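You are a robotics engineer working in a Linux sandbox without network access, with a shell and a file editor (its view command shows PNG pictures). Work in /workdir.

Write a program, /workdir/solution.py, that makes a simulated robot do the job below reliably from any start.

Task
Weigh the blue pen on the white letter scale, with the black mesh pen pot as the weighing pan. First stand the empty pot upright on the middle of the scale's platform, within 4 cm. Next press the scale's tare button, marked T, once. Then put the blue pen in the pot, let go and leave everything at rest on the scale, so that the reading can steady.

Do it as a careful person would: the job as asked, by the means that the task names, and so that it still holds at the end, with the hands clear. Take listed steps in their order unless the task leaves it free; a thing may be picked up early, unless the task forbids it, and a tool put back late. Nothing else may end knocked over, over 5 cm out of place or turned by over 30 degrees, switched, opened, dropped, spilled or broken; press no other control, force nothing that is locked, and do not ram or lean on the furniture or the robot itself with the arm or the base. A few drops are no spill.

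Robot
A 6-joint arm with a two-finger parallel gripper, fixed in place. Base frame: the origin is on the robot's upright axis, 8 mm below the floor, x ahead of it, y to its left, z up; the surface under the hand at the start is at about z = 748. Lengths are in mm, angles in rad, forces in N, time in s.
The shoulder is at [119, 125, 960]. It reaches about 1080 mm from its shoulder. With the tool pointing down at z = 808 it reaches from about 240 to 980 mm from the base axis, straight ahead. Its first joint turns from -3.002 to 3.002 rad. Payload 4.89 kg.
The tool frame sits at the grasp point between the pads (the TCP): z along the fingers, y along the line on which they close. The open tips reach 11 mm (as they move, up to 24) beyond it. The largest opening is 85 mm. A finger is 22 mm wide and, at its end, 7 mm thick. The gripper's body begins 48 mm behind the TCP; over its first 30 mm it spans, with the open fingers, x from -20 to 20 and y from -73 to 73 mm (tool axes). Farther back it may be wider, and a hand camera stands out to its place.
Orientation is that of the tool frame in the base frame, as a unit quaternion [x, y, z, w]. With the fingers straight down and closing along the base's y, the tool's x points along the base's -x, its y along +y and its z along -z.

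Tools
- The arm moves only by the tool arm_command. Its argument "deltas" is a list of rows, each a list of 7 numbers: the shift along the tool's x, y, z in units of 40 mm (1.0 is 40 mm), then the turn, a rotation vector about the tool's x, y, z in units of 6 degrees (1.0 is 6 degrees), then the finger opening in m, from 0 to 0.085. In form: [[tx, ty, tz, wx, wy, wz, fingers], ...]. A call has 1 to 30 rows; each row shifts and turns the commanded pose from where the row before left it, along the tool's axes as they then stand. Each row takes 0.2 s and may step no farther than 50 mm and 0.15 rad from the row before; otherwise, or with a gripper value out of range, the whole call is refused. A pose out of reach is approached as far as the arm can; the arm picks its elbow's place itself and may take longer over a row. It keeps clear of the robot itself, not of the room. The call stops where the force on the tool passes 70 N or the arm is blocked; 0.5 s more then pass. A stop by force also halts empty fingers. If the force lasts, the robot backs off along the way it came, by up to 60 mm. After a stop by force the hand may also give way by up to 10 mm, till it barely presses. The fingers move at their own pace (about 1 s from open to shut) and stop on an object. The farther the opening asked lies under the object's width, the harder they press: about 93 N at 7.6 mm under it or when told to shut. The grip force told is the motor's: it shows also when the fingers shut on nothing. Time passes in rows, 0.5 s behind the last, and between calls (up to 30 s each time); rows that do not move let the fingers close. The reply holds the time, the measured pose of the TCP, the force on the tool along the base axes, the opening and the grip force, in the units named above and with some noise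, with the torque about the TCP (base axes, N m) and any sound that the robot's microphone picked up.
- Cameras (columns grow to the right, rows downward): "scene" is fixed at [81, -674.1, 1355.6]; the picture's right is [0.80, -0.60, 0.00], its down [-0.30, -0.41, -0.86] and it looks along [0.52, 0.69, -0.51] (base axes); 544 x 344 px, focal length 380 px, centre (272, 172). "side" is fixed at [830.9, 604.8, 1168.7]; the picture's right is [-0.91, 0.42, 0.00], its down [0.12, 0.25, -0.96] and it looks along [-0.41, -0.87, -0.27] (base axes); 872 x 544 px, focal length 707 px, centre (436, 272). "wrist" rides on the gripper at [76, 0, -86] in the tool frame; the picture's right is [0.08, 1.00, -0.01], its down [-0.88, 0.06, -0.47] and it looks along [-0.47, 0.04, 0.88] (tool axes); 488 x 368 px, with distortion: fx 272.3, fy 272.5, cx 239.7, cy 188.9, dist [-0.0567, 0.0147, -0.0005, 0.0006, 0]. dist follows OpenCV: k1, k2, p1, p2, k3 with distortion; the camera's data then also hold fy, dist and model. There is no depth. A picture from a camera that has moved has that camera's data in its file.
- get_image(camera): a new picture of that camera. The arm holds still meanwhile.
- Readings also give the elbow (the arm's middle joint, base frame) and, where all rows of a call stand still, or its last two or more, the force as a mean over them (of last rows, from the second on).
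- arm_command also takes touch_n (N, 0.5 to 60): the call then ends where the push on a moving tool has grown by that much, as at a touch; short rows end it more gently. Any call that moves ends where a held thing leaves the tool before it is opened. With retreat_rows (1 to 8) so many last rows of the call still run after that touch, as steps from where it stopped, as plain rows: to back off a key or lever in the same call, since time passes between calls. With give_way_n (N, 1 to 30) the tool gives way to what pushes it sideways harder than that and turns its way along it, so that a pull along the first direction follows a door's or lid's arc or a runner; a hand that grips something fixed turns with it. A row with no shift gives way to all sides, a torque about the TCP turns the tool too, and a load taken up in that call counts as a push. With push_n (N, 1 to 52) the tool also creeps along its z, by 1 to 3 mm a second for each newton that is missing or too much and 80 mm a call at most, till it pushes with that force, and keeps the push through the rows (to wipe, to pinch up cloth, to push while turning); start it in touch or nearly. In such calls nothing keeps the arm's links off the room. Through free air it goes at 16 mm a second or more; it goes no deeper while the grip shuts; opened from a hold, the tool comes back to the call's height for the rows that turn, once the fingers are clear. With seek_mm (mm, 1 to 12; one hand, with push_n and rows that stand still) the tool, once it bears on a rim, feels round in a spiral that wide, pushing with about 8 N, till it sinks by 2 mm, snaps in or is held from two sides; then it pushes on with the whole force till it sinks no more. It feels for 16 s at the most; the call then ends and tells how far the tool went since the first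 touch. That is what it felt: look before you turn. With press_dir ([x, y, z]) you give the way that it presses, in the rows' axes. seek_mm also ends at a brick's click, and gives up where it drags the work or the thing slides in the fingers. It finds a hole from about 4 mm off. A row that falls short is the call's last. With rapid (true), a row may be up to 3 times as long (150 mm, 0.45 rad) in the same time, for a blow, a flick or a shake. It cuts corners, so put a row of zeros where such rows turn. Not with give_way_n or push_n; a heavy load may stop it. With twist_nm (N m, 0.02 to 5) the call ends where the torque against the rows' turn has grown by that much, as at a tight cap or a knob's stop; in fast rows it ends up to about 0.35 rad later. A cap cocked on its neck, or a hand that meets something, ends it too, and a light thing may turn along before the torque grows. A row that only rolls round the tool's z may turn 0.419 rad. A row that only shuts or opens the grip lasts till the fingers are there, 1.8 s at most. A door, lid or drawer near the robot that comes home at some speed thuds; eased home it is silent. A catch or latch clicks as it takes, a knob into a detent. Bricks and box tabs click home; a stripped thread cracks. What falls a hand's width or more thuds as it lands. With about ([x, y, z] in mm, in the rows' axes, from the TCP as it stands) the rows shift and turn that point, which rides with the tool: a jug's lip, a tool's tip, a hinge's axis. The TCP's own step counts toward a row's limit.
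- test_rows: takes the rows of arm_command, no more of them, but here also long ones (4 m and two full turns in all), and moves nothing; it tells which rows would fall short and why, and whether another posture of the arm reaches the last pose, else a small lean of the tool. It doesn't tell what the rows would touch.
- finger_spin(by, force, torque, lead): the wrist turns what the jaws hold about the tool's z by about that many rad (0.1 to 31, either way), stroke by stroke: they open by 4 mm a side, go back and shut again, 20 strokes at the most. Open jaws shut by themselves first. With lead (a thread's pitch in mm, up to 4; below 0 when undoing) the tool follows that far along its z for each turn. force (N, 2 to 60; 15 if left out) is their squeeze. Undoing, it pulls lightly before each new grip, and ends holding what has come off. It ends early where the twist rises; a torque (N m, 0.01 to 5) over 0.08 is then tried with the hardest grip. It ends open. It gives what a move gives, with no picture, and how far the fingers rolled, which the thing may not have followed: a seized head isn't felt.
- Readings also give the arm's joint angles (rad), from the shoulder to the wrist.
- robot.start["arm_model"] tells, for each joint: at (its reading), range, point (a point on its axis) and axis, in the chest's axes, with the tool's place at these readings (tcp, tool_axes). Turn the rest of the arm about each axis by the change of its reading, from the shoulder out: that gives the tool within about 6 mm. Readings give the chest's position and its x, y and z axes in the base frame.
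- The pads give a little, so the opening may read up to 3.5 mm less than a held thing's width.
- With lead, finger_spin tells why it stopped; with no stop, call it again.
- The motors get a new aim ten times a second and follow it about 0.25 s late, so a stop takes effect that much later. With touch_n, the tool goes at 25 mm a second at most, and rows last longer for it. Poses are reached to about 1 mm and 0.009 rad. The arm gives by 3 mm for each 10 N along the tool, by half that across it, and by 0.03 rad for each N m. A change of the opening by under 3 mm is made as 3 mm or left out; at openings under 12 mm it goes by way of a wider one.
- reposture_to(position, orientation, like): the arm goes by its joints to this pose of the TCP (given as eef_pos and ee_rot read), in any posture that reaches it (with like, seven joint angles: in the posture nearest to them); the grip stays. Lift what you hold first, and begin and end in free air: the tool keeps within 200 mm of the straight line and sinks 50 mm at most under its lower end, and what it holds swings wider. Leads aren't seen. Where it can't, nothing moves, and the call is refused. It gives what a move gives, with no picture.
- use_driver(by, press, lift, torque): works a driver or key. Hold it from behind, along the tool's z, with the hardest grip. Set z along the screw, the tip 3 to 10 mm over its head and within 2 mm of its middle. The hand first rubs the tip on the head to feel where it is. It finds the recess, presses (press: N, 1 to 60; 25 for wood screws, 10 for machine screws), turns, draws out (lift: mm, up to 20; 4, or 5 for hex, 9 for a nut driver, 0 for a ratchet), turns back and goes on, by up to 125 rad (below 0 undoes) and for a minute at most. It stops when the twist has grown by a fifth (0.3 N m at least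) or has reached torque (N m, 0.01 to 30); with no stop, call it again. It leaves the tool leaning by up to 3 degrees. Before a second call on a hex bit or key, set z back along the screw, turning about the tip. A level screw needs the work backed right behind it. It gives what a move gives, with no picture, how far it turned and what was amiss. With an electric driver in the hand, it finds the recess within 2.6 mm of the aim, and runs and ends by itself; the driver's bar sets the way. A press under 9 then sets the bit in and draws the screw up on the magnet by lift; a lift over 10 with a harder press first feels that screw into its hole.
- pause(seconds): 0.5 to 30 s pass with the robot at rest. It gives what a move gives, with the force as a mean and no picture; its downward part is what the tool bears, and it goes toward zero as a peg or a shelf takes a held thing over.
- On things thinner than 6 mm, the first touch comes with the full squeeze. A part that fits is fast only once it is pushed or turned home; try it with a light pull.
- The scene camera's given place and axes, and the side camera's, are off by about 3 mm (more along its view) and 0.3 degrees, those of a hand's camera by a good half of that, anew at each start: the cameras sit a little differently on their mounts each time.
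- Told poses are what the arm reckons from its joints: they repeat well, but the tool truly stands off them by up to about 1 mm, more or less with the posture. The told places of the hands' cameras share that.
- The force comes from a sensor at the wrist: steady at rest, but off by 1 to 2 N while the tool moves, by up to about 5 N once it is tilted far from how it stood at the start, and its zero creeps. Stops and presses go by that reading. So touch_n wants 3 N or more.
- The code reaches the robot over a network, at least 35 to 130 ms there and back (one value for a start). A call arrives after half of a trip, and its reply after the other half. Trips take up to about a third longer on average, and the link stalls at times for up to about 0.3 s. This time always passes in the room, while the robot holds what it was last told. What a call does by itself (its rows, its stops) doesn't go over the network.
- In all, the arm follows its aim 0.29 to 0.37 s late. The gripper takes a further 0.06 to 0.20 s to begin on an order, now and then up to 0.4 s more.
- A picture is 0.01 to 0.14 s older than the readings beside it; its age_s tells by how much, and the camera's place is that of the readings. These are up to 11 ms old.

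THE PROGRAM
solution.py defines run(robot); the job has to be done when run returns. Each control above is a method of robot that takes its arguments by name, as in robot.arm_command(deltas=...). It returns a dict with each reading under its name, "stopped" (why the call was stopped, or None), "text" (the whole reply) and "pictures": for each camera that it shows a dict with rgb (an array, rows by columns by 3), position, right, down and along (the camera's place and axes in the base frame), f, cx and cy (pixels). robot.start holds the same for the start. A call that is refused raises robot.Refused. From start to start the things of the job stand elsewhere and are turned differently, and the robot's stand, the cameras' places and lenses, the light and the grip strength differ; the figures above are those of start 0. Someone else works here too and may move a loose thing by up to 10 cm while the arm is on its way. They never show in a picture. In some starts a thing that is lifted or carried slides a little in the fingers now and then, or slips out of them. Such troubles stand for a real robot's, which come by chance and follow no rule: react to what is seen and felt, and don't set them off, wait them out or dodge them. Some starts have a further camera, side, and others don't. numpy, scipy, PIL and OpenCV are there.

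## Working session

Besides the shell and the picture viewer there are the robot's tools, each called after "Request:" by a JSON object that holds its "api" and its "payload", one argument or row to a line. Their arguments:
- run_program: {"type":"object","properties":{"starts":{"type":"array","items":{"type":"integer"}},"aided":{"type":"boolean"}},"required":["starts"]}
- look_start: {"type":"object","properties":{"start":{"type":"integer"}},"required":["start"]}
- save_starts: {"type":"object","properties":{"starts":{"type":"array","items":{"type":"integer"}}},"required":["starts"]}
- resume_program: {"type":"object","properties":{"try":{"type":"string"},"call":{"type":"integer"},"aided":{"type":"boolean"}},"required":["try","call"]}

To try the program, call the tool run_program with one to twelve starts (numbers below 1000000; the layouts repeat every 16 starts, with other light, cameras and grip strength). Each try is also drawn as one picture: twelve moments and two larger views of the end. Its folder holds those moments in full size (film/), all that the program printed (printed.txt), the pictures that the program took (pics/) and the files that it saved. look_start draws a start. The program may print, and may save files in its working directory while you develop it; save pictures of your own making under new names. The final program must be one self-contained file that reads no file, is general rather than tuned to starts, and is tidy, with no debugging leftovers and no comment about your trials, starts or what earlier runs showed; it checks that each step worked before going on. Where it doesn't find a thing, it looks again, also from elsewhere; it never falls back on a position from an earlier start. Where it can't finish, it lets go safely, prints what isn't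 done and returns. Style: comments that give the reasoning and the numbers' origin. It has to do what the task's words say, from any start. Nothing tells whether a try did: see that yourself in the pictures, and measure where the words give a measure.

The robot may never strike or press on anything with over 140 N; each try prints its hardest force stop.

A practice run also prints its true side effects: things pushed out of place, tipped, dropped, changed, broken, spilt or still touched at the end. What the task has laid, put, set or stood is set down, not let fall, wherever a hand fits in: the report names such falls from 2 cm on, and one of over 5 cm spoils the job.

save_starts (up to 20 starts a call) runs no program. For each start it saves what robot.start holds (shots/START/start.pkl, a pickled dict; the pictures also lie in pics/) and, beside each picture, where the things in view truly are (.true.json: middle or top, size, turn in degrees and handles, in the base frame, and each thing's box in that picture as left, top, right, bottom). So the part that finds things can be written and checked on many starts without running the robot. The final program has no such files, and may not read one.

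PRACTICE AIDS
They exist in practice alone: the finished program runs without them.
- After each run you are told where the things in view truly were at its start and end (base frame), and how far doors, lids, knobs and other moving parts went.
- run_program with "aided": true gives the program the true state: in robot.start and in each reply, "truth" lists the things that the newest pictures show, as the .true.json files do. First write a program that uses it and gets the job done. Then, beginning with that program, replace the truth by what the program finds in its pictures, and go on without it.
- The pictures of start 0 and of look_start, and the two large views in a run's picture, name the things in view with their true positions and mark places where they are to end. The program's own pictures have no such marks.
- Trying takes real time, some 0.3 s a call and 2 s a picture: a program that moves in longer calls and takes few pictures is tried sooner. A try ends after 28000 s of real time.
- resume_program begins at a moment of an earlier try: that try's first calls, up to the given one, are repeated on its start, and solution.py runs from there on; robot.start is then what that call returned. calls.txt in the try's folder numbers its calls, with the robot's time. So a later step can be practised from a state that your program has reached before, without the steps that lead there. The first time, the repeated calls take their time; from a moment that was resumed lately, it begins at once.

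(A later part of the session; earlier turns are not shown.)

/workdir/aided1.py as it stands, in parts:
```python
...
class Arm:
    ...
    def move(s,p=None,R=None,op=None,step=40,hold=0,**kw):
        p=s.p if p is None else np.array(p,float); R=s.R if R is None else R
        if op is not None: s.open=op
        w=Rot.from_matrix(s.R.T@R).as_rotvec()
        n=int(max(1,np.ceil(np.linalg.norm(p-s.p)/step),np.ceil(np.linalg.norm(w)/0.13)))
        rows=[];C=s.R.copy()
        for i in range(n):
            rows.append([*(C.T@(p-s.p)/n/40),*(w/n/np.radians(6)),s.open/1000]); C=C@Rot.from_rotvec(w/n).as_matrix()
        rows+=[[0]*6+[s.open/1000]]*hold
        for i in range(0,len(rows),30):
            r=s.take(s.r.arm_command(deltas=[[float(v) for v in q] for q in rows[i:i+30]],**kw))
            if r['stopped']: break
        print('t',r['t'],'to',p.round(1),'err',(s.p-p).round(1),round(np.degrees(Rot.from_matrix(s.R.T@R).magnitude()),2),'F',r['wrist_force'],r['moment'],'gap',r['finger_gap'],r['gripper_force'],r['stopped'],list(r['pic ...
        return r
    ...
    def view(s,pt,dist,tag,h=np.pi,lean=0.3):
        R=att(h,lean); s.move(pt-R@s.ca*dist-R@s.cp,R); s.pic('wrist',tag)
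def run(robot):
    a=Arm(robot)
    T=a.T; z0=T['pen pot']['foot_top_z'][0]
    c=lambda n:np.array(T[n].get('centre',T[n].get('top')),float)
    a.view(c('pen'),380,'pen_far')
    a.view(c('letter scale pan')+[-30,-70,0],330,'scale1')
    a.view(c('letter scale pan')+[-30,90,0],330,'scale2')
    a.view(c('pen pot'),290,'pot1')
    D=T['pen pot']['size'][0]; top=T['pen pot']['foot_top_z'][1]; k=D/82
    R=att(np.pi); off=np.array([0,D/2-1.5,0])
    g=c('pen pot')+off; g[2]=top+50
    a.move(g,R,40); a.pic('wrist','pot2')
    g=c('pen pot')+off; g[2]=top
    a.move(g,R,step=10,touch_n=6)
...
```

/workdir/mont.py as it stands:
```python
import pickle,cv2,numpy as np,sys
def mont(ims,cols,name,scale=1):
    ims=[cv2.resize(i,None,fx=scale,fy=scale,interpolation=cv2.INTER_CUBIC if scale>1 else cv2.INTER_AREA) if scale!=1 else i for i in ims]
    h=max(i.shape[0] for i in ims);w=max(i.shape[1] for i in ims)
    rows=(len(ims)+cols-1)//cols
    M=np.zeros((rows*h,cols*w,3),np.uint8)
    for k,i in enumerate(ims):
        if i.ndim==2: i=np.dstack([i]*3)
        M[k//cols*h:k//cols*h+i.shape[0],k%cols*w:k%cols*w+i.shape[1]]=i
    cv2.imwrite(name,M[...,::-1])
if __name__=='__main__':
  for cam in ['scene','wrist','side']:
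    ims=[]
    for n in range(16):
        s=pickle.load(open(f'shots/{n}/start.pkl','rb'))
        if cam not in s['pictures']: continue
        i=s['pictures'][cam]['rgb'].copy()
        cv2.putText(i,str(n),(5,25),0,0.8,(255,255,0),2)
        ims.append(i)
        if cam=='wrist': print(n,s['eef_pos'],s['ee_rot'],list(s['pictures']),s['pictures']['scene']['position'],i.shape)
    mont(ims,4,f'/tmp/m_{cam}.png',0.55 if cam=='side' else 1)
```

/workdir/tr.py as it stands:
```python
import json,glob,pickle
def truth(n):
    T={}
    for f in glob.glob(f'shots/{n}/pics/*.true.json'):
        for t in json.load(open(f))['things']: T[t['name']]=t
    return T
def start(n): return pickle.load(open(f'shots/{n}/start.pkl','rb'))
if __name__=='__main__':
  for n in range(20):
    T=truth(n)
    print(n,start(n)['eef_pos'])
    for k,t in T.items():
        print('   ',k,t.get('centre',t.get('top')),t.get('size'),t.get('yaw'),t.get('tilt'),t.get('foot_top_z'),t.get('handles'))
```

View /tmp/a.png

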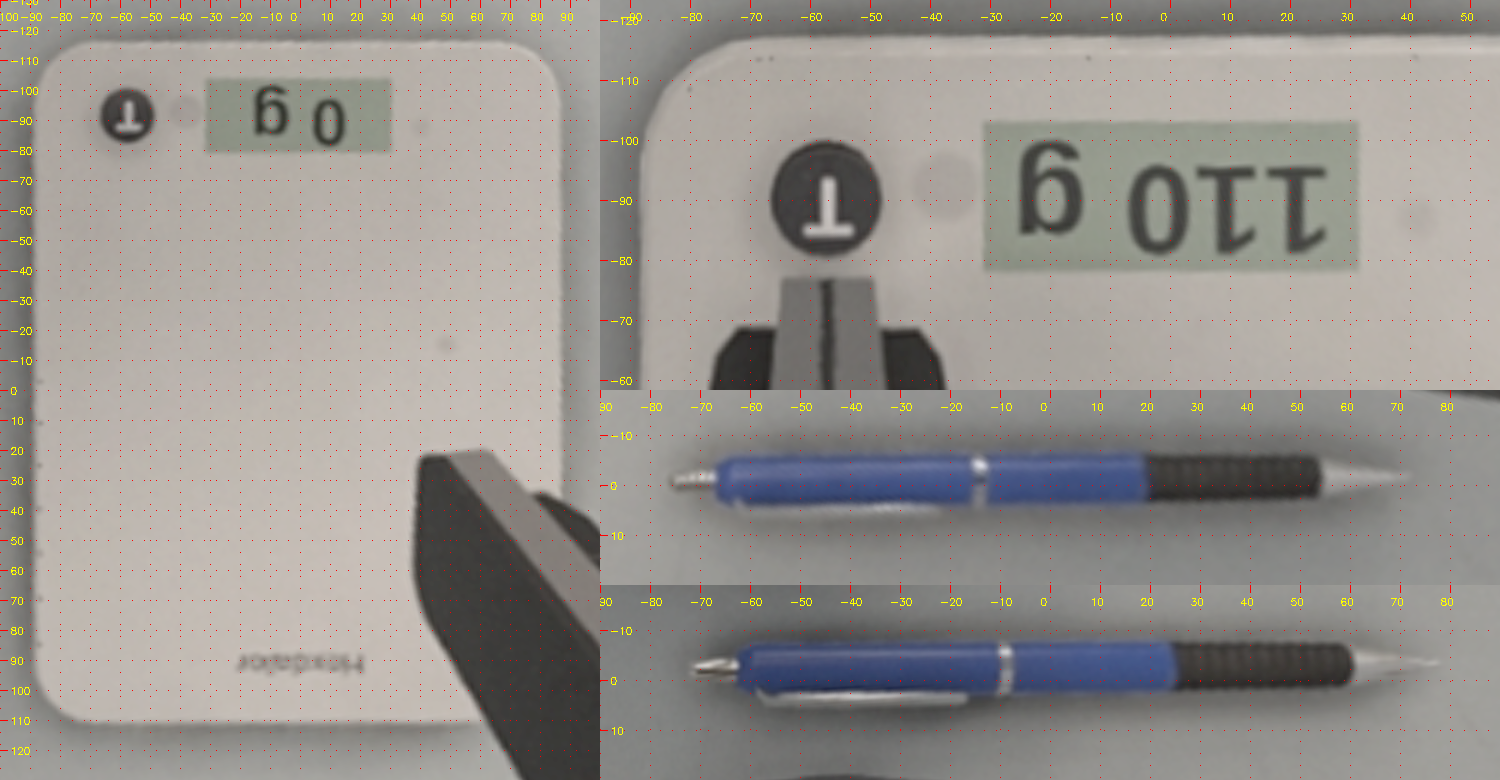

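```bash
cd /workdir; cat > part_head.py <<'E'
"""Weigh the blue pen on the letter scale, with the mesh pen pot as the pan.

The pot is taken by its wall and stood on the platform, the tare button is pressed with
the shut fingers, and the pen is taken near one end, turned upright and lowered to the
pot's floor. Things are found by fitting models of their edges to the pictures, and are
looked at again just before each contact, since they may have been moved or have slid.
Lengths are in mm, angles in rad, forces in N; places are in the base frame.
"""
from collections import namedtuple
from dataclasses import dataclass, replace
from itertools import product

import cv2
import numpy as np
from scipy import ndimage
from scipy.spatial.transform import Rotation

X, Y, UP = np.eye(3)


E
cat > part_vision.py <<'E'
# ---------------------------------------------------------------- geometry

def unit(v):
    return v / (np.linalg.norm(v, axis=-1, keepdims=True) + 1e-12)


def level(heading):
    """The horizontal unit vector of a heading."""
    return np.array([np.cos(heading), np.sin(heading), 0.0])


def heading_of(v):
    return np.arctan2(v[1], v[0])


def angle_between(a, b):
    return np.arccos(np.clip(unit(a) @ unit(b), -1, 1))


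def apart(a, b):
    """The distance as seen from above."""
    return np.linalg.norm((a - b)[..., :2], axis=-1)


def at_height(point, z):
    return np.array([point[0], point[1], z])


def rotation(vector):
    return Rotation.from_rotvec(vector).as_matrix()


def crossing(eyes, targets):
    """The point nearest to the lines from the eyes to the targets, and the worst miss."""
    across = [np.eye(3) - np.outer(d, d) for d in unit(np.subtract(targets, eyes))]
    point = np.linalg.lstsq(sum(across), sum(a @ e for a, e in zip(across, eyes)), rcond=None)[0]
    return point, max(np.linalg.norm(a @ (point - e)) for a, e in zip(across, eyes))


def tip_reach(opening):
    """How far the tips stand beyond the TCP: on an arc from 24 mm shut to 11 mm open."""
    return 24 - 13 * (opening / 85) ** 2.5


# ---------------------------------------------------------------- pictures

LIGHT, GREEN, BLUE = range(3)


class Picture:
    """A picture that is read at places in the room.

    Its layers are brightness over the picture's median and two logarithmic colour ratios,
    so a step across an edge depends little on the exposure or the colour cast.
    """

    def __init__(self, data, hand_boxes=()):
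        self.eye = np.array(data["position"], float)
        self.axes = np.array([data["right"], data["down"], data["along"]], float)
        self.focal = np.array([data["f"], data.get("fy", data["f"])])
        self.centre = np.array([data["cx"], data["cy"]]) - 0.5  # to the middles of pixels
        self.distortion = data.get("dist", np.zeros(5))
        # The blur and the offset keep the grain of dark parts from passing for colour.
        rgb = cv2.GaussianBlur(np.asarray(data["rgb"], np.float32), (0, 0), 0.7)
        red, green, blue = np.log(rgb + 12).transpose(2, 0, 1)
        hand = np.zeros(rgb.shape[:2], np.uint8)
        for corners in hand_boxes:
            cv2.fillConvexPoly(hand, cv2.convexHull(self.pixels(corners).astype(np.int32)), 1)
        hidden = cv2.dilate(hand, np.ones((7, 7), np.uint8)) > 0
        grey = rgb.mean(axis=2)
        self.layers = np.dstack([grey / np.median(grey[~hidden]), green - (red + blue) / 2,
                                 blue - (red + green) / 2])
        self.layers[hidden] = np.nan

    def pixels(self, points):
        """OpenCV's lens model; its polynomial is held constant far outside the picture."""
        local = (points - self.eye) @ self.axes.T
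        depth = np.maximum(local[..., 2], 1.0)
        x, y = local[..., 0] / depth, local[..., 1] / depth
        k1, k2, p1, p2, k3 = self.distortion
        r2 = np.minimum(x * x + y * y, 2.0)
        radial = 1 + r2 * (k1 + r2 * (k2 + r2 * k3))
        bent = np.stack([x * radial + 2 * p1 * x * y + p2 * (r2 + 2 * x * x),
                         y * radial + 2 * p2 * x * y + p1 * (r2 + 2 * y * y)], axis=-1)
        return bent * self.focal + self.centre

    def read(self, points, layer):
        """The layer at a table of points; NaN outside the picture or behind the hand."""
        return cv2.remap(np.ascontiguousarray(self.layers[..., layer]),
                         self.pixels(points).astype(np.float32), None, cv2.INTER_LINEAR,
                         borderMode=cv2.BORDER_CONSTANT, borderValue=np.nan)


# ---------------------------------------------------------------- models of the things

# A line is a table of (point, tangent, outward direction). The visible edge lies `radius`
# beside it, as the outline of a wire does. Across the edge, the inside (looked at no
# deeper than `depth`) exceeds the outside by about `step` in `layer`. In a true find, the
# edge's match (1 at best) reaches `least`.
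Edge = namedtuple("Edge", "line radius depth layer step least")

# A search begins at patches that stand out in `layer` by `sign`, of about `radius`, at
# `place` on the thing, and tries so many `headings` round each.
Patch = namedtuple("Patch", "layer sign radius place headings")
Shape = namedtuple("Shape", "name patch edges")


def circle(centre, radius, count, outward=1):
    angles = np.linspace(0, 2 * np.pi, count, endpoint=False)
    return np.array([(centre + radius * level(a), level(a + np.pi / 2), outward * level(a))
                     for a in angles])


def stroke(middle, along, length, outward, count):
    return np.array([(middle + s * along, along, outward)
                     for s in np.linspace(-length / 2, length / 2, count)])


def rectangle(centre, length, width, corner, count):
    """The four straight sides, without `corner` at each of their ends."""
    return np.vstack([stroke(centre + sign * out * span / 2, along, side - 2 * corner,
                             sign * out, count)
                      for out, span, along, side in ((X, length, Y, width), (Y, width, X, length))
                      for sign in (1, -1)])


def flanks(begin, end, count):
    return np.vstack([stroke((begin + end) / 2 * X, X, end - begin, side, count)
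                      for side in (Y, -Y)])


def seam(x, outward):
    """A line across the pen's upper side."""
    return stroke(np.array([x, 0, 4.5]), Y, 4, outward * X, 3)


# The measures are those of the things at size 1, read off rectified pictures. The size,
# and the proportions of pot and scale, are fitted.
# Scale: origin in the middle of its top, x towards the display. The platform is the part
# of the top behind the display.
SCALE_LENGTH, SCALE_WIDTH, SCALE_HEIGHT = 226, 175, 18.5
PLATFORM = np.array([-18.0, 0, 0])
DISPLAY = np.array([89.0, 0, 0])
BUTTON = np.array([89.0, 57, 2.4])
SCALE = Shape("scale", Patch(GREEN, 1, 16, DISPLAY, 60), [
    Edge(rectangle(np.zeros(3), SCALE_LENGTH, SCALE_WIDTH, 22, 14), 0, 9, LIGHT, 0.25, 0.15),
    Edge(rectangle(DISPLAY, 25, 62, 4, 6), 0, 5, GREEN, 0.1, 0.3),
    Edge(rectangle(DISPLAY, 25, 62, 4, 6), 0, 5, LIGHT, -0.25, 0.25),
    Edge(circle(BUTTON, 9.2, 14), 0, 3, LIGHT, -0.6, 0.3)])

# Pot: origin in the middle of its foot, z along its axis.
POT_RADIUS, POT_HEIGHT, POT_FLOOR = 39.3, 101, 6
POT = Shape("pot", Patch(LIGHT, -1, 36, 4 * UP, 1), [
    Edge(circle(98 * UP, POT_RADIUS, 48), 2.3, 2.3, LIGHT, -0.6, 0.3),
    Edge(circle(98 * UP, POT_RADIUS, 48, -1), 2.3, 2.3, LIGHT, -0.6, 0.1),
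    Edge(circle(3.5 * UP, 38, 48), 3, 9, LIGHT, -0.6, 0.35)])

# Pen: origin in its middle, x towards the tip. The blue barrel runs from -65 to 21 with a
# steel ring at -11.5, the black grip on to 56; the steel ends hardly show on the desk.
PEN_LENGTH, PEN_RADIUS = 146, 5
PEN = Shape("pen", Patch(BLUE, 1, 14, -22 * X, 72), [
    Edge(flanks(-60, 18, 16), PEN_RADIUS, 5, BLUE, 0.45, 0.35),
    Edge(flanks(24, 53, 8), PEN_RADIUS, 5, LIGHT, -0.6, 0.2),
    Edge(np.vstack([seam(-65, -1), seam(21, 1)]), 0, 9, BLUE, 0.45, 0.25),
    Edge(seam(56, 1), 0, 9, LIGHT, -0.6, -1),
    Edge(np.vstack([seam(-11.5, 1), seam(-11.5, -1)]), 1.3, 1.3, BLUE, -0.6, -1)])


@dataclass(frozen=True)
class Thing:
    """A shape in the room, with its size along each of its own axes.

    The fields may have one more leading axis, to hold many guesses at once.
    """
    shape: Shape
    origin: np.ndarray
    axes: np.ndarray
    size: np.ndarray

    def point(self, local):
        return self.origin + (local * self.size) @ self.axes.T

    def pick(self, index):
        return Thing(self.shape, self.origin[index], self.axes[index], self.size[index])


def edge_matches(guesses, picture, slack):
    """How well each edge of each guess shows, and what share of it is in view.

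    The layer is compared a little to either side of the edge: 1.2 pixels or 1 mm, about
    the blur, and `slack` more while the guesses are still rough.
    """
    to_room = guesses.axes.transpose(0, 2, 1)
    size = guesses.size[:, None]
    matches, shares = [], []
    for edge in guesses.shape.edges:
        points = guesses.origin[:, None] + (edge.line[:, 0] * size) @ to_room
        rays = points - picture.eye
        across = unit(np.cross(edge.line[:, 1] @ to_room, rays))
        across *= np.sign((across * (edge.line[:, 2] @ to_room)).sum(-1, keepdims=True))
        pixel = np.linalg.norm(rays, axis=-1, keepdims=True) / picture.focal[0]
        reach = np.maximum(1.2 * pixel, 1.0) + slack
        outline = points + across * edge.radius * size[..., 1:2]
        step = (picture.read(outline - across * np.minimum(reach, edge.depth), edge.layer)
                - picture.read(outline + across * reach, edge.layer))
        share = np.isfinite(step).mean(axis=1)
        # An edge that is nearly all hidden must not score by a few lucky points.
        matches.append(np.nan_to_num(np.tanh(step / edge.step)).mean(axis=1)
                       / np.maximum(share, 0.35))
        shares.append(share)
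    return np.array(matches), np.array(shares)


def support(thing, picture):
    """The sum of the thing's edge matches, or 0 where one of its edges is missing."""
    alone = Thing(thing.shape, thing.origin[None], thing.axes[None], thing.size[None])
    matches = edge_matches(alone, picture, 0.5)[0][:, 0]
    complete = all(m >= edge.least for m, edge in zip(matches, thing.shape.edges))
    return matches.sum() if complete else 0.0


def fit(thing, pictures, shift, turn=(0, 0, 0), size=0.0, stretch=(0, 0, 0), slack=2.5):
    """Move the thing to where its edges match best (by the cross-entropy method).

    The arguments tell how far off it may be, along and about its own axes; 0 holds a value
    fixed. A weak pull towards the given pose settles what the pictures leave open.
    """
    spread = np.array([*shift, *turn, size, *stretch], float)

    def varied(steps):
        steps = steps * spread
        return Thing(thing.shape, thing.origin + steps[:, :3] @ thing.axes.T,
                     thing.axes @ rotation(steps[:, 3:6]),
                     thing.size * np.exp(steps[:, 6:7] + steps[:, 7:]))

    random = np.random.default_rng(0)
    mean, covariance = np.zeros(10), np.eye(10)
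    for fading in np.clip(np.linspace(1, -0.4, 14), 0, 1):
        steps = random.multivariate_normal(mean, covariance, 300)
        guesses = varied(steps)
        score = np.mean([edge_matches(guesses, p, slack * fading)[0].sum(axis=0)
                         for p in pictures], axis=0)
        score -= 0.01 * (steps[:, spread > 0] ** 2).sum(axis=1)
        best = steps[np.argsort(score)[-30:]]
        # The spread is taken about the old mean, so it stays wide while the mean travels.
        covariance = (best - mean).T @ (best - mean) / len(best) + 1e-4 * np.eye(10)
        mean = best.mean(axis=0)
    return varied(mean[None]).pick(0)


def patches(picture, patch, z):
    """The places at height z within the arm's reach that look most like the patch."""
    cell = 3
    x, y = np.mgrid[200:1020:cell, -850:850:cell]
    places = np.dstack([x, y, np.full(x.shape, z)])
    values = patch.sign * picture.read(places, patch.layer)
    seen = np.isfinite(values)

    def smooth(width):
        total, weight = (cv2.GaussianBlur(a, (0, 0), width / cell)
                         for a in (np.nan_to_num(values), seen.astype(np.float32)))
        return total / (weight + 1e-6)

    excess = np.where(seen, smooth(0.7 * patch.radius) - smooth(1.8 * patch.radius), 0)
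    peaks = (excess == ndimage.maximum_filter(excess, 9)) & (excess > 0.005)
    return places[peaks][np.argsort(-excess[peaks])[:6]]


def find(shape, picture, z, size=None):
    """Search one picture for the shape, resting level with its origin at height z.

    A wrong height only scales a flat thing about the camera, so where the size isn't known
    yet, a wide range of sizes covers a rough height as well.
    """
    known = size is not None
    sizes = [size] if known else [np.full(3, s) for s in np.geomspace(0.76, 1.18, 9)]
    turns = rotation(np.outer(np.arange(shape.patch.headings), UP)
                     * 2 * np.pi / shape.patch.headings)
    # The patch's peak may lie anywhere along a long thing.
    slides = [s * X for s in range(-30, 31, 10)] if shape is PEN else [0 * X]
    axes, sizes, slides = map(np.array, zip(*product(turns, sizes, slides)))
    offsets = np.einsum("nij,nj->ni", axes, (shape.patch.place + slides) * sizes)
    rough = []
    for place in patches(picture, shape.patch, z + shape.patch.place[2]):
        origins = place - offsets
        origins[:, 2] = z
        guesses = Thing(shape, origins, axes, sizes)
        scores = edge_matches(guesses, picture, 3.0)[0].sum(axis=0)
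        rough.append((scores.max(), guesses.pick(scores.argmax())))
    rough.sort(key=lambda pair: -pair[0])
    fitted = [fit(thing, [picture], (4, 4, 0), (0, 0, 0.05), 0 if known else 0.04,
                  (0, 0, 0.04 if shape is POT and not known else 0)) for _, thing in rough[:2]]
    best = max(fitted, key=lambda thing: support(thing, picture), default=None)
    return best if best and support(best, picture) else None


def hand_boxes(place, axes, opening):
    """The corners of boxes round the pads, their links and the palm, to mask them out."""
    inner, tip = opening / 2, tip_reach(opening)
    boxes = [list(product((-20, 20), (-73, 73), (-80, -48)))]
    for side in (1, -1):
        pad = [*product((-12, 12), (inner, inner + 9), (tip + 1,)),
               *product((-12, 12), (inner, inner + 17), (tip - 8, tip - 38))]
        link = [*product((-16, 16), (inner, inner + 27), (tip - 36,)),
                *product((-20, 20), (inner, inner + 33), (tip - 46,)),
                *product((-20, 20), (min(inner, 12), 75), (-62,))]
        boxes += [np.array(pad) * (1, side, 1), np.array(link) * (1, side, 1)]
    return [place + np.array(box) @ axes.T for box in boxes]


E
cat > dbg.py <<'E'
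exec(open('/workdir/part_head.py').read()+open('/workdir/part_vision.py').read())
import pickle,time
from tr import truth,start
from mont import mont
def mk(e): 
    p=Picture(e['pic'],hand_boxes(e['p'],e['R'],e['gap']) if e['cam']=='wrist' else ()); p.rgb=e['pic']['rgb']; return p
def sp(n,cam):
    s=start(n)
    if cam not in s['pictures']: return None
    return mk(dict(pic=s['pictures'][cam],p=np.array(s['eef_pos']),R=Rotation.from_quat(s['ee_rot']).as_matrix(),gap=s['finger_gap'],cam=cam))
def ms(t,p):
    r=edge_matches(Thing(t.shape,t.origin[None],t.axes[None],t.size[None]),p,.5)
    return (r[0] if isinstance(r,tuple) else r)[:,0].round(2)
def draw(p,things,tag=''):
    i=p.rgb.copy(); m=np.isnan(p.layers[...,0]); i[m]=i[m]*.6+np.array([70,0,0])
    for t in things:
        if t is None: continue
        for e in t.shape.edges:
            for q in p.pixels(t.point(e.line[:,0])): cv2.circle(i,tuple(int(round(v)) for v in np.clip(q,-999,9999)),1,(0,255,0),-1)
    cv2.putText(i,tag,(5,22),0,.7,(255,255,0),2)
    return i
def tpos(T,sh):
    if sh is POT: t=T['pen pot']; return at_height(t['centre'],t['foot_top_z'][0])
    if sh is PEN: return np.array(T['pen']['centre'])
    t=T['letter scale pan']; return np.array(t['top'])+level(np.radians(t['yaw']-90))*18*t['size'][0]/150
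E
cat > t_find.py <<'E'
from dbg import *
import sys
np.set_printoptions(suppress=True,linewidth=200)
for cam in sys.argv[1].split(','):
  for sh in (SCALE,POT,PEN):
    E=[];M=[];t0=time.time();miss=[]
    for n in range(int(sys.argv[2]),int(sys.argv[3])):
        T=truth(n);p=sp(n,cam)
        if p is None: continue
        o=tpos(T,sh)
        t=find(sh,p,730 if sh is SCALE else o[2])
        vis=np.isfinite(p.read(o[None,None],0))[0,0]
        if t is None:
            if vis: miss.append(n)
            continue
        q=p.eye+(t.origin-p.eye)*(o[2]-p.eye[2])/(t.origin[2]-p.eye[2]); e=apart(q,o)
        if e>20: print('  WRONG',cam,sh.name,n,t.origin.round(),o,ms(t,p),t.size.round(2))
        else: E.append(e);M.append(ms(t,p))
    print(cam,sh.name,'found',len(E),'err',np.mean(E).round(1),np.max(E).round(1),'min',np.min(M,0),'med',np.median(M,0).round(2),'miss',miss,'time',round(time.time()-t0))
E
python3 t_find.py wrist,scene,side 0 20
```

```text
  WRONG wrist scale 7 [1074.  124.  730.] [ 754.56913685 -202.68672772  690.        ] [0.28 0.44 0.38 0.46] [1.08 1.08 1.08]
  WRONG wrist scale 8 [922. 247. 730.] [ 641.97038031 -184.40531258  717.        ] [0.31 0.37 0.47 0.36] [0.73 0.73 0.73]
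wrist scale found 10 err 3.1 11.5 min [0.31 0.35 0.66 0.66] med [0.84 0.45 0.7  0.74] miss [1, 3, 4, 11, 12, 13, 16] time 7
wrist pot found 17 err 2.5 5.3 min [0.43 0.24 0.5 ] med [0.55 0.38 0.54] miss [16, 19] time 7
wrist pen found 11 err 3.3 6.2 min [0.59 0.58 0.53 0.49 0.13] med [0.66 0.64 0.58 0.62 0.28] miss [13] time 14
  WRONG scene scale 18 [816. 567. 730.] [ 661.39334319 -195.74241043  757.        ] [0.19 0.3  0.4  0.47] [1.05 1.05 1.05]
scene scale found 5 err 6.2 10.0 min [0.63 0.41 0.77 0.71] med [0.75 0.48 0.85 0.79] miss [0, 2, 3, 4, 5, 6, 7, 8, 9, 10, 14, 15, 16, 19] time 7
scene pot found 20 err 5.6 13.6 min [0.47 0.28 0.65] med [0.63 0.56 0.72] miss [] time 6
scene pen found 18 err 4.9 9.7 min [0.4  0.71 0.3  0.65 0.03] med [0.64 0.8  0.52 0.82 0.2 ] miss [9, 18] time 13
  WRONG side scale 13 [1005.   64.  730.] [ 636.21543489 -224.06820865  688.        ] [0.4  0.54 0.68 0.36] [0.68 0.68 0.68]
  WRONG side scale 17 [1023.  262.  730.] [608.68454945  -7.46984434 720.        ] [0.25 0.45 0.45 0.34] [0.79 0.79 0.79]
side scale found 7 err 5.8 11.2 min [0.19 0.37 0.66 0.65] med [0.56 0.46 0.74 0.76] miss [3, 4, 7, 8, 9, 10, 11, 12, 14, 16, 18] time 8
side pot found 19 err 4.3 14.7 min [0.56 0.34 0.41] med [0.7  0.67 0.58] miss [16] time 7
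side pen found 18 err 4.8 10.7 min [ 0.42  0.66  0.31  0.37 -0.18] med [0.63 0.76 0.53 0.72 0.13] miss [14, 16] time 13
```

```bash
cd /workdir; python3 - <<'E'
s=open('part_vision.py').read()
a=s.index("    seen = np.isfinite(values)\n\n    def smooth"); b=s.index("def find(")
s=s[:a]+'''    seen = np.isfinite(values)
    total, weight = (cv2.GaussianBlur(a, (0, 0), 0.5 * patch.radius / cell)
                     for a in (np.nan_to_num(values), seen.astype(np.float32)))
    smooth = np.where(seen, total / (weight + 1e-6), -np.inf)
    # It has to beat three quarters of a ring round it: the desk beside a red thing is
    # greener than its mean surroundings, but not than most of them.
    ring = np.round(circle(0 * X, 2.3 * patch.radius / cell, 12)[:, 0, :2]).astype(int)
    around = np.sort([np.roll(smooth, offset, (0, 1)) for offset in ring], axis=0)[8]
    excess = np.subtract(smooth, around, out=np.zeros_like(smooth),
                         where=seen & np.isfinite(around))
    peaks = (excess == ndimage.maximum_filter(excess, 17)) & (excess > 0.005)
    return places[peaks][np.argsort(-excess[peaks])[:12]]


'''+s[b:]
s=s.replace('''    # The patch's peak may lie anywhere along a long thing.
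    slides = [s * X for s in range(-30, 31, 10)] if shape is PEN else [0 * X]
    axes, sizes, slides = map(np.array, zip(*product(turns, sizes, slides)))
    offsets = np.einsum("nij,nj->ni", axes, (shape.patch.place + slides) * sizes)
''','''    axes, sizes, spots = map(np.array, zip(*product(turns, sizes, shape.patch.spots)))
    offsets = np.einsum("nij,nj->ni", axes, spots * sizes)
''').replace("z + shape.patch.place[2]","z + spots[0, 2]")
s=s.replace('''of about `radius`, at
# `place` on the thing, and tries so many `headings` round each.''','''of about `radius`. It
# tries each patch as each of the `spots` on the thing, with so many `headings`.''').replace("radius place headings","radius spots headings")
s=s.replace("Patch(GREEN, 1, 16, DISPLAY, 60)","Patch(GREEN, 1, 18, [DISPLAY + s * Y for s in range(-18, 19, 6)], 60)")
s=s.replace("36, 4 * UP, 1)","30, [4 * UP], 1)").replace("14, -22 * X, 72)","14, [s * X for s in range(-52, 9, 10)], 60)")
s=s.replace("GREEN, 0.1, 0.3)","GREEN, 0.07, 0.3)").replace("LIGHT, -0.25, 0.25)","LIGHT, -0.25, 0.45)").replace("0, 3, LIGHT, -0.6, 0.3)","0, 3, LIGHT, -0.6, 0.48)").replace("1.18, 9)","1.18, 7)")
open('part_vision.py','w').write(s)
E
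python3 t_find.py wrist,scene,side 0 20
```

```text
wrist scale found 17 err 2.3 4.3 min [0.7  0.48 0.62 0.64] med [0.85 0.59 0.71 0.75] miss [7, 8, 16] time 24
wrist pot found 17 err 2.5 5.4 min [0.43 0.24 0.49] med [0.54 0.49 0.55] miss [6, 16] time 6
wrist pen found 12 err 3.2 6.2 min [0.59 0.5  0.53 0.49 0.13] med [0.66 0.64 0.59 0.62 0.28] miss [] time 13
scene scale found 19 err 5.4 10.0 min [0.63 0.44 0.7  0.67] med [0.78 0.6  0.8  0.79] miss [18] time 23
scene pot found 19 err 5.5 12.6 min [0.47 0.28 0.65] med [0.62 0.54 0.71] miss [2] time 5
scene pen found 20 err 4.9 9.7 min [0.41 0.55 0.3  0.64 0.02] med [0.64 0.78 0.52 0.8  0.22] miss [] time 13
side scale found 19 err 4.1 8.6 min [0.25 0.46 0.66 0.69] med [0.59 0.6  0.75 0.78] miss [16] time 23
side pot found 18 err 4.3 13.8 min [0.56 0.34 0.41] med [0.7  0.68 0.61] miss [3, 16] time 7
side pen found 18 err 4.5 10.8 min [ 0.42  0.64  0.3   0.41 -0.1 ] med [0.61 0.76 0.51 0.72 0.12] miss [14, 16] time 14
```

```bash
cd /workdir; python3 - <<'E'
s=open('part_vision.py').read()
s=s.replace('''POT = Shape("pot", Patch(LIGHT, -1, 30, [4 * UP], 1), [''','''POT_SPOTS = list(product(range(-24, 25, 4), range(-24, 25, 4), [4]))
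POT = Shape("pot", Patch(LIGHT, -1, 30, POT_SPOTS, 1), [''')
open('part_vision.py','w').write(s)
E
cat > /tmp/a.py <<'E'
import sys; sys.path.insert(0,'/workdir')
from dbg import *
ims=[]
for n,cam in [(7,'wrist'),(6,'wrist'),(16,'wrist'),(13,'wrist'),(18,'scene'),(2,'scene')]:
    p=sp(n,cam);T=truth(n)
    ims.append(draw(p,[find(SCALE,p,730),find(POT,p,tpos(T,POT)[2]),find(PEN,p,tpos(T,PEN)[2])],str(n))[:,:488])
L=pickle.load(open('runs/004_start0/log.pkl','rb'))
for n in (4,6,13,12,25,27):
    p=mk(L[n]);T=L[n]['T']
    ts=[find(SCALE,p,767,np.ones(3)),find(POT,p,tpos(T,POT)[2]),find(PEN,p,tpos(T,PEN)[2])]
    for t in ts:
        if t: print(n,t.shape.name,(t.origin-tpos(T,t.shape)).round(1),t.size.round(3),ms(t,p))
    ims.append(draw(p,ts,str(n)))
mont(ims,4,'/tmp/a.png',.9)
E
python3 /tmp/a.py
```

```text
4 pot [-1.1 -2.3  0. ] [1.048 1.048 0.992] [0.57 0.34 0.44]
6 pot [-0.2 -2.3  0. ] [1.069 1.069 1.003] [0.46 0.24 0.57]
13 scale [-2.5  0.8  0. ] [1. 1. 1.] [0.88 0.68 0.72 0.82]
12 scale [-2.4 -0.3  0. ] [1. 1. 1.] [0.85 0.69 0.74 0.76]
12 pot [-0. -0.  0.] [1.033 1.033 0.992] [0.49 0.28 0.55]
12 pen [-3.6 -1.8  0. ] [0.974 0.974 0.974] [0.79 0.6  0.8  0.72 0.  ]
25 pen [0.3 3.  0. ] [0.994 0.994 0.994] [0.82 0.57 0.85 0.84 0.65]
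27 pen [0.9 2.7 0. ] [1.004 1.004 1.004] [0.86 0.57 0.87 0.83 0.71]
```

View /tmp/a.png

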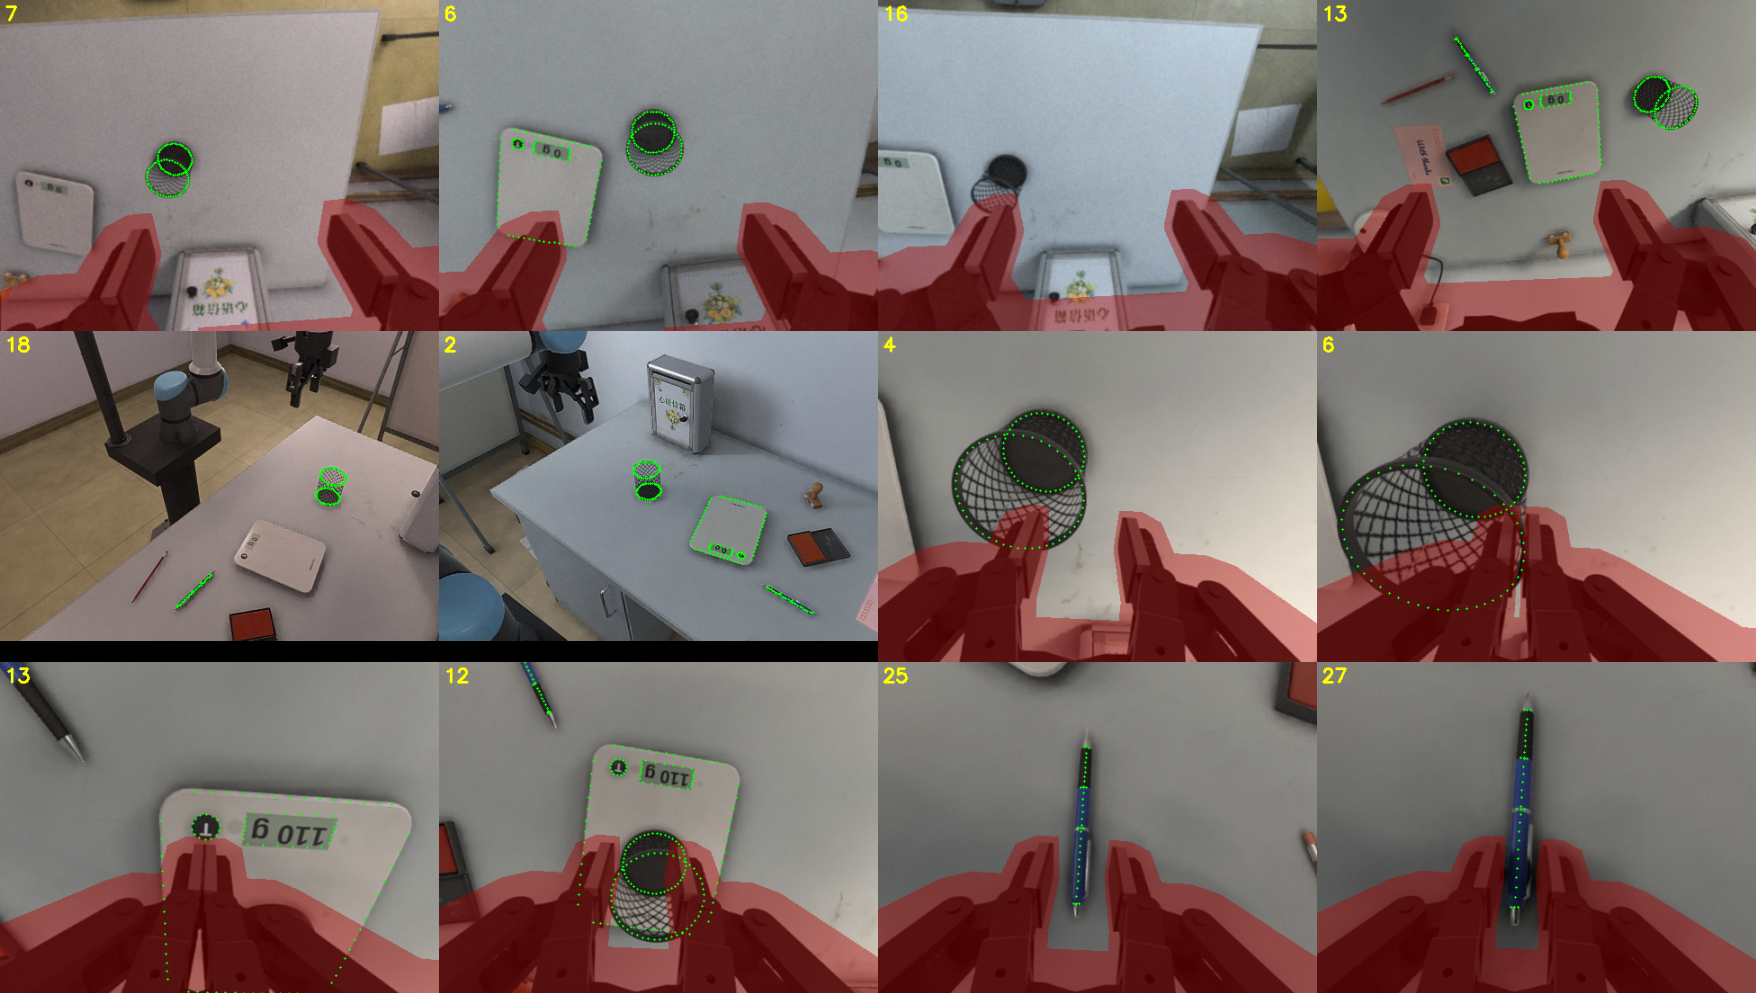

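```bash
cd /workdir; python3 - <<'E'
s=open('part_vision.py').read()
s=s.replace("Patch(GREEN, 1, 18, [DISPLAY + s * Y for s in range(-18, 19, 6)], 60)","Patch(LIGHT, -1, 9, [BUTTON], 120)")
s=s.replace("[:12]]","[:20]]")
s=s.replace("LIGHT, 0.25, 0.15)","LIGHT, 0.25, 0.45)").replace("GREEN, 0.07, 0.3)","GREEN, 0.07, -1)").replace("LIGHT, -0.25, 0.45)","LIGHT, -0.25, -1)").replace("0, 3, LIGHT, -0.6, 0.48)","0, 3, LIGHT, -0.6, 0.4)")
open('part_vision.py','w').write(s)
E
cat > /tmp/a.py <<'E'
import sys; sys.path.insert(0,'/workdir')
from dbg import *
L=pickle.load(open('runs/004_start0/log.pkl','rb'))
ps=[mk(L[n]) for n in (2,3,4,5)]
o=tpos(L[3]['T'],POT)
for name,edges,z in [('rim',[Edge(circle(0*UP,39.3,48),2.3,2.3,0,-.6,0),Edge(circle(0*UP,39.3,48,-1),2.3,2.3,0,-.6,0)],98),('base',[Edge(circle(0*UP,41,48),0,9,0,-.6,0)],6)]:
  t=fit(Thing(Shape('r',None,edges),o+z*UP,np.eye(3),np.ones(3)),ps,(3,3,4),size=.04)
  print(name,(t.origin-o).round(1),t.size[0]*np.linalg.norm(edges[0].line[0,0]),[ms(t,p) for p in ps])
E
python3 /tmp/a.py; python3 t_find.py wrist,scene,side 0 20 | grep -v pen
```

```text
rim [-2.2 -1.1 99.5] 40.47073826918029 [array([0.61, 0.51]), array([0.69, 0.35]), array([0.55, 0.31]), array([0.45, 0.24])]
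base [-2.  -1.   8.4] 42.761080976958866 [array([0.51]), array([0.46]), array([0.45]), array([0.41])]
wrist scale found 18 err 2.5 4.5 min [0.7  0.48 0.62 0.64] med [0.84 0.6  0.7  0.74] miss [8, 16] time 11
wrist pot found 18 err 2.3 5.0 min [0.43 0.23 0.49] med [0.55 0.44 0.55] miss [16] time 16
scene scale found 20 err 5.4 10.0 min [0.63 0.37 0.7  0.67] med [0.8  0.58 0.78 0.79] miss [] time 11
scene pot found 20 err 5.5 12.5 min [0.47 0.28 0.65] med [0.63 0.56 0.72] miss [] time 16
side scale found 17 err 3.9 8.5 min [0.51 0.46 0.65 0.71] med [0.59 0.58 0.75 0.8 ] miss [14, 16, 19] time 12
side pot found 20 err 4.3 13.8 min [0.56 0.34 0.41] med [0.72 0.68 0.61] miss [] time 16
```

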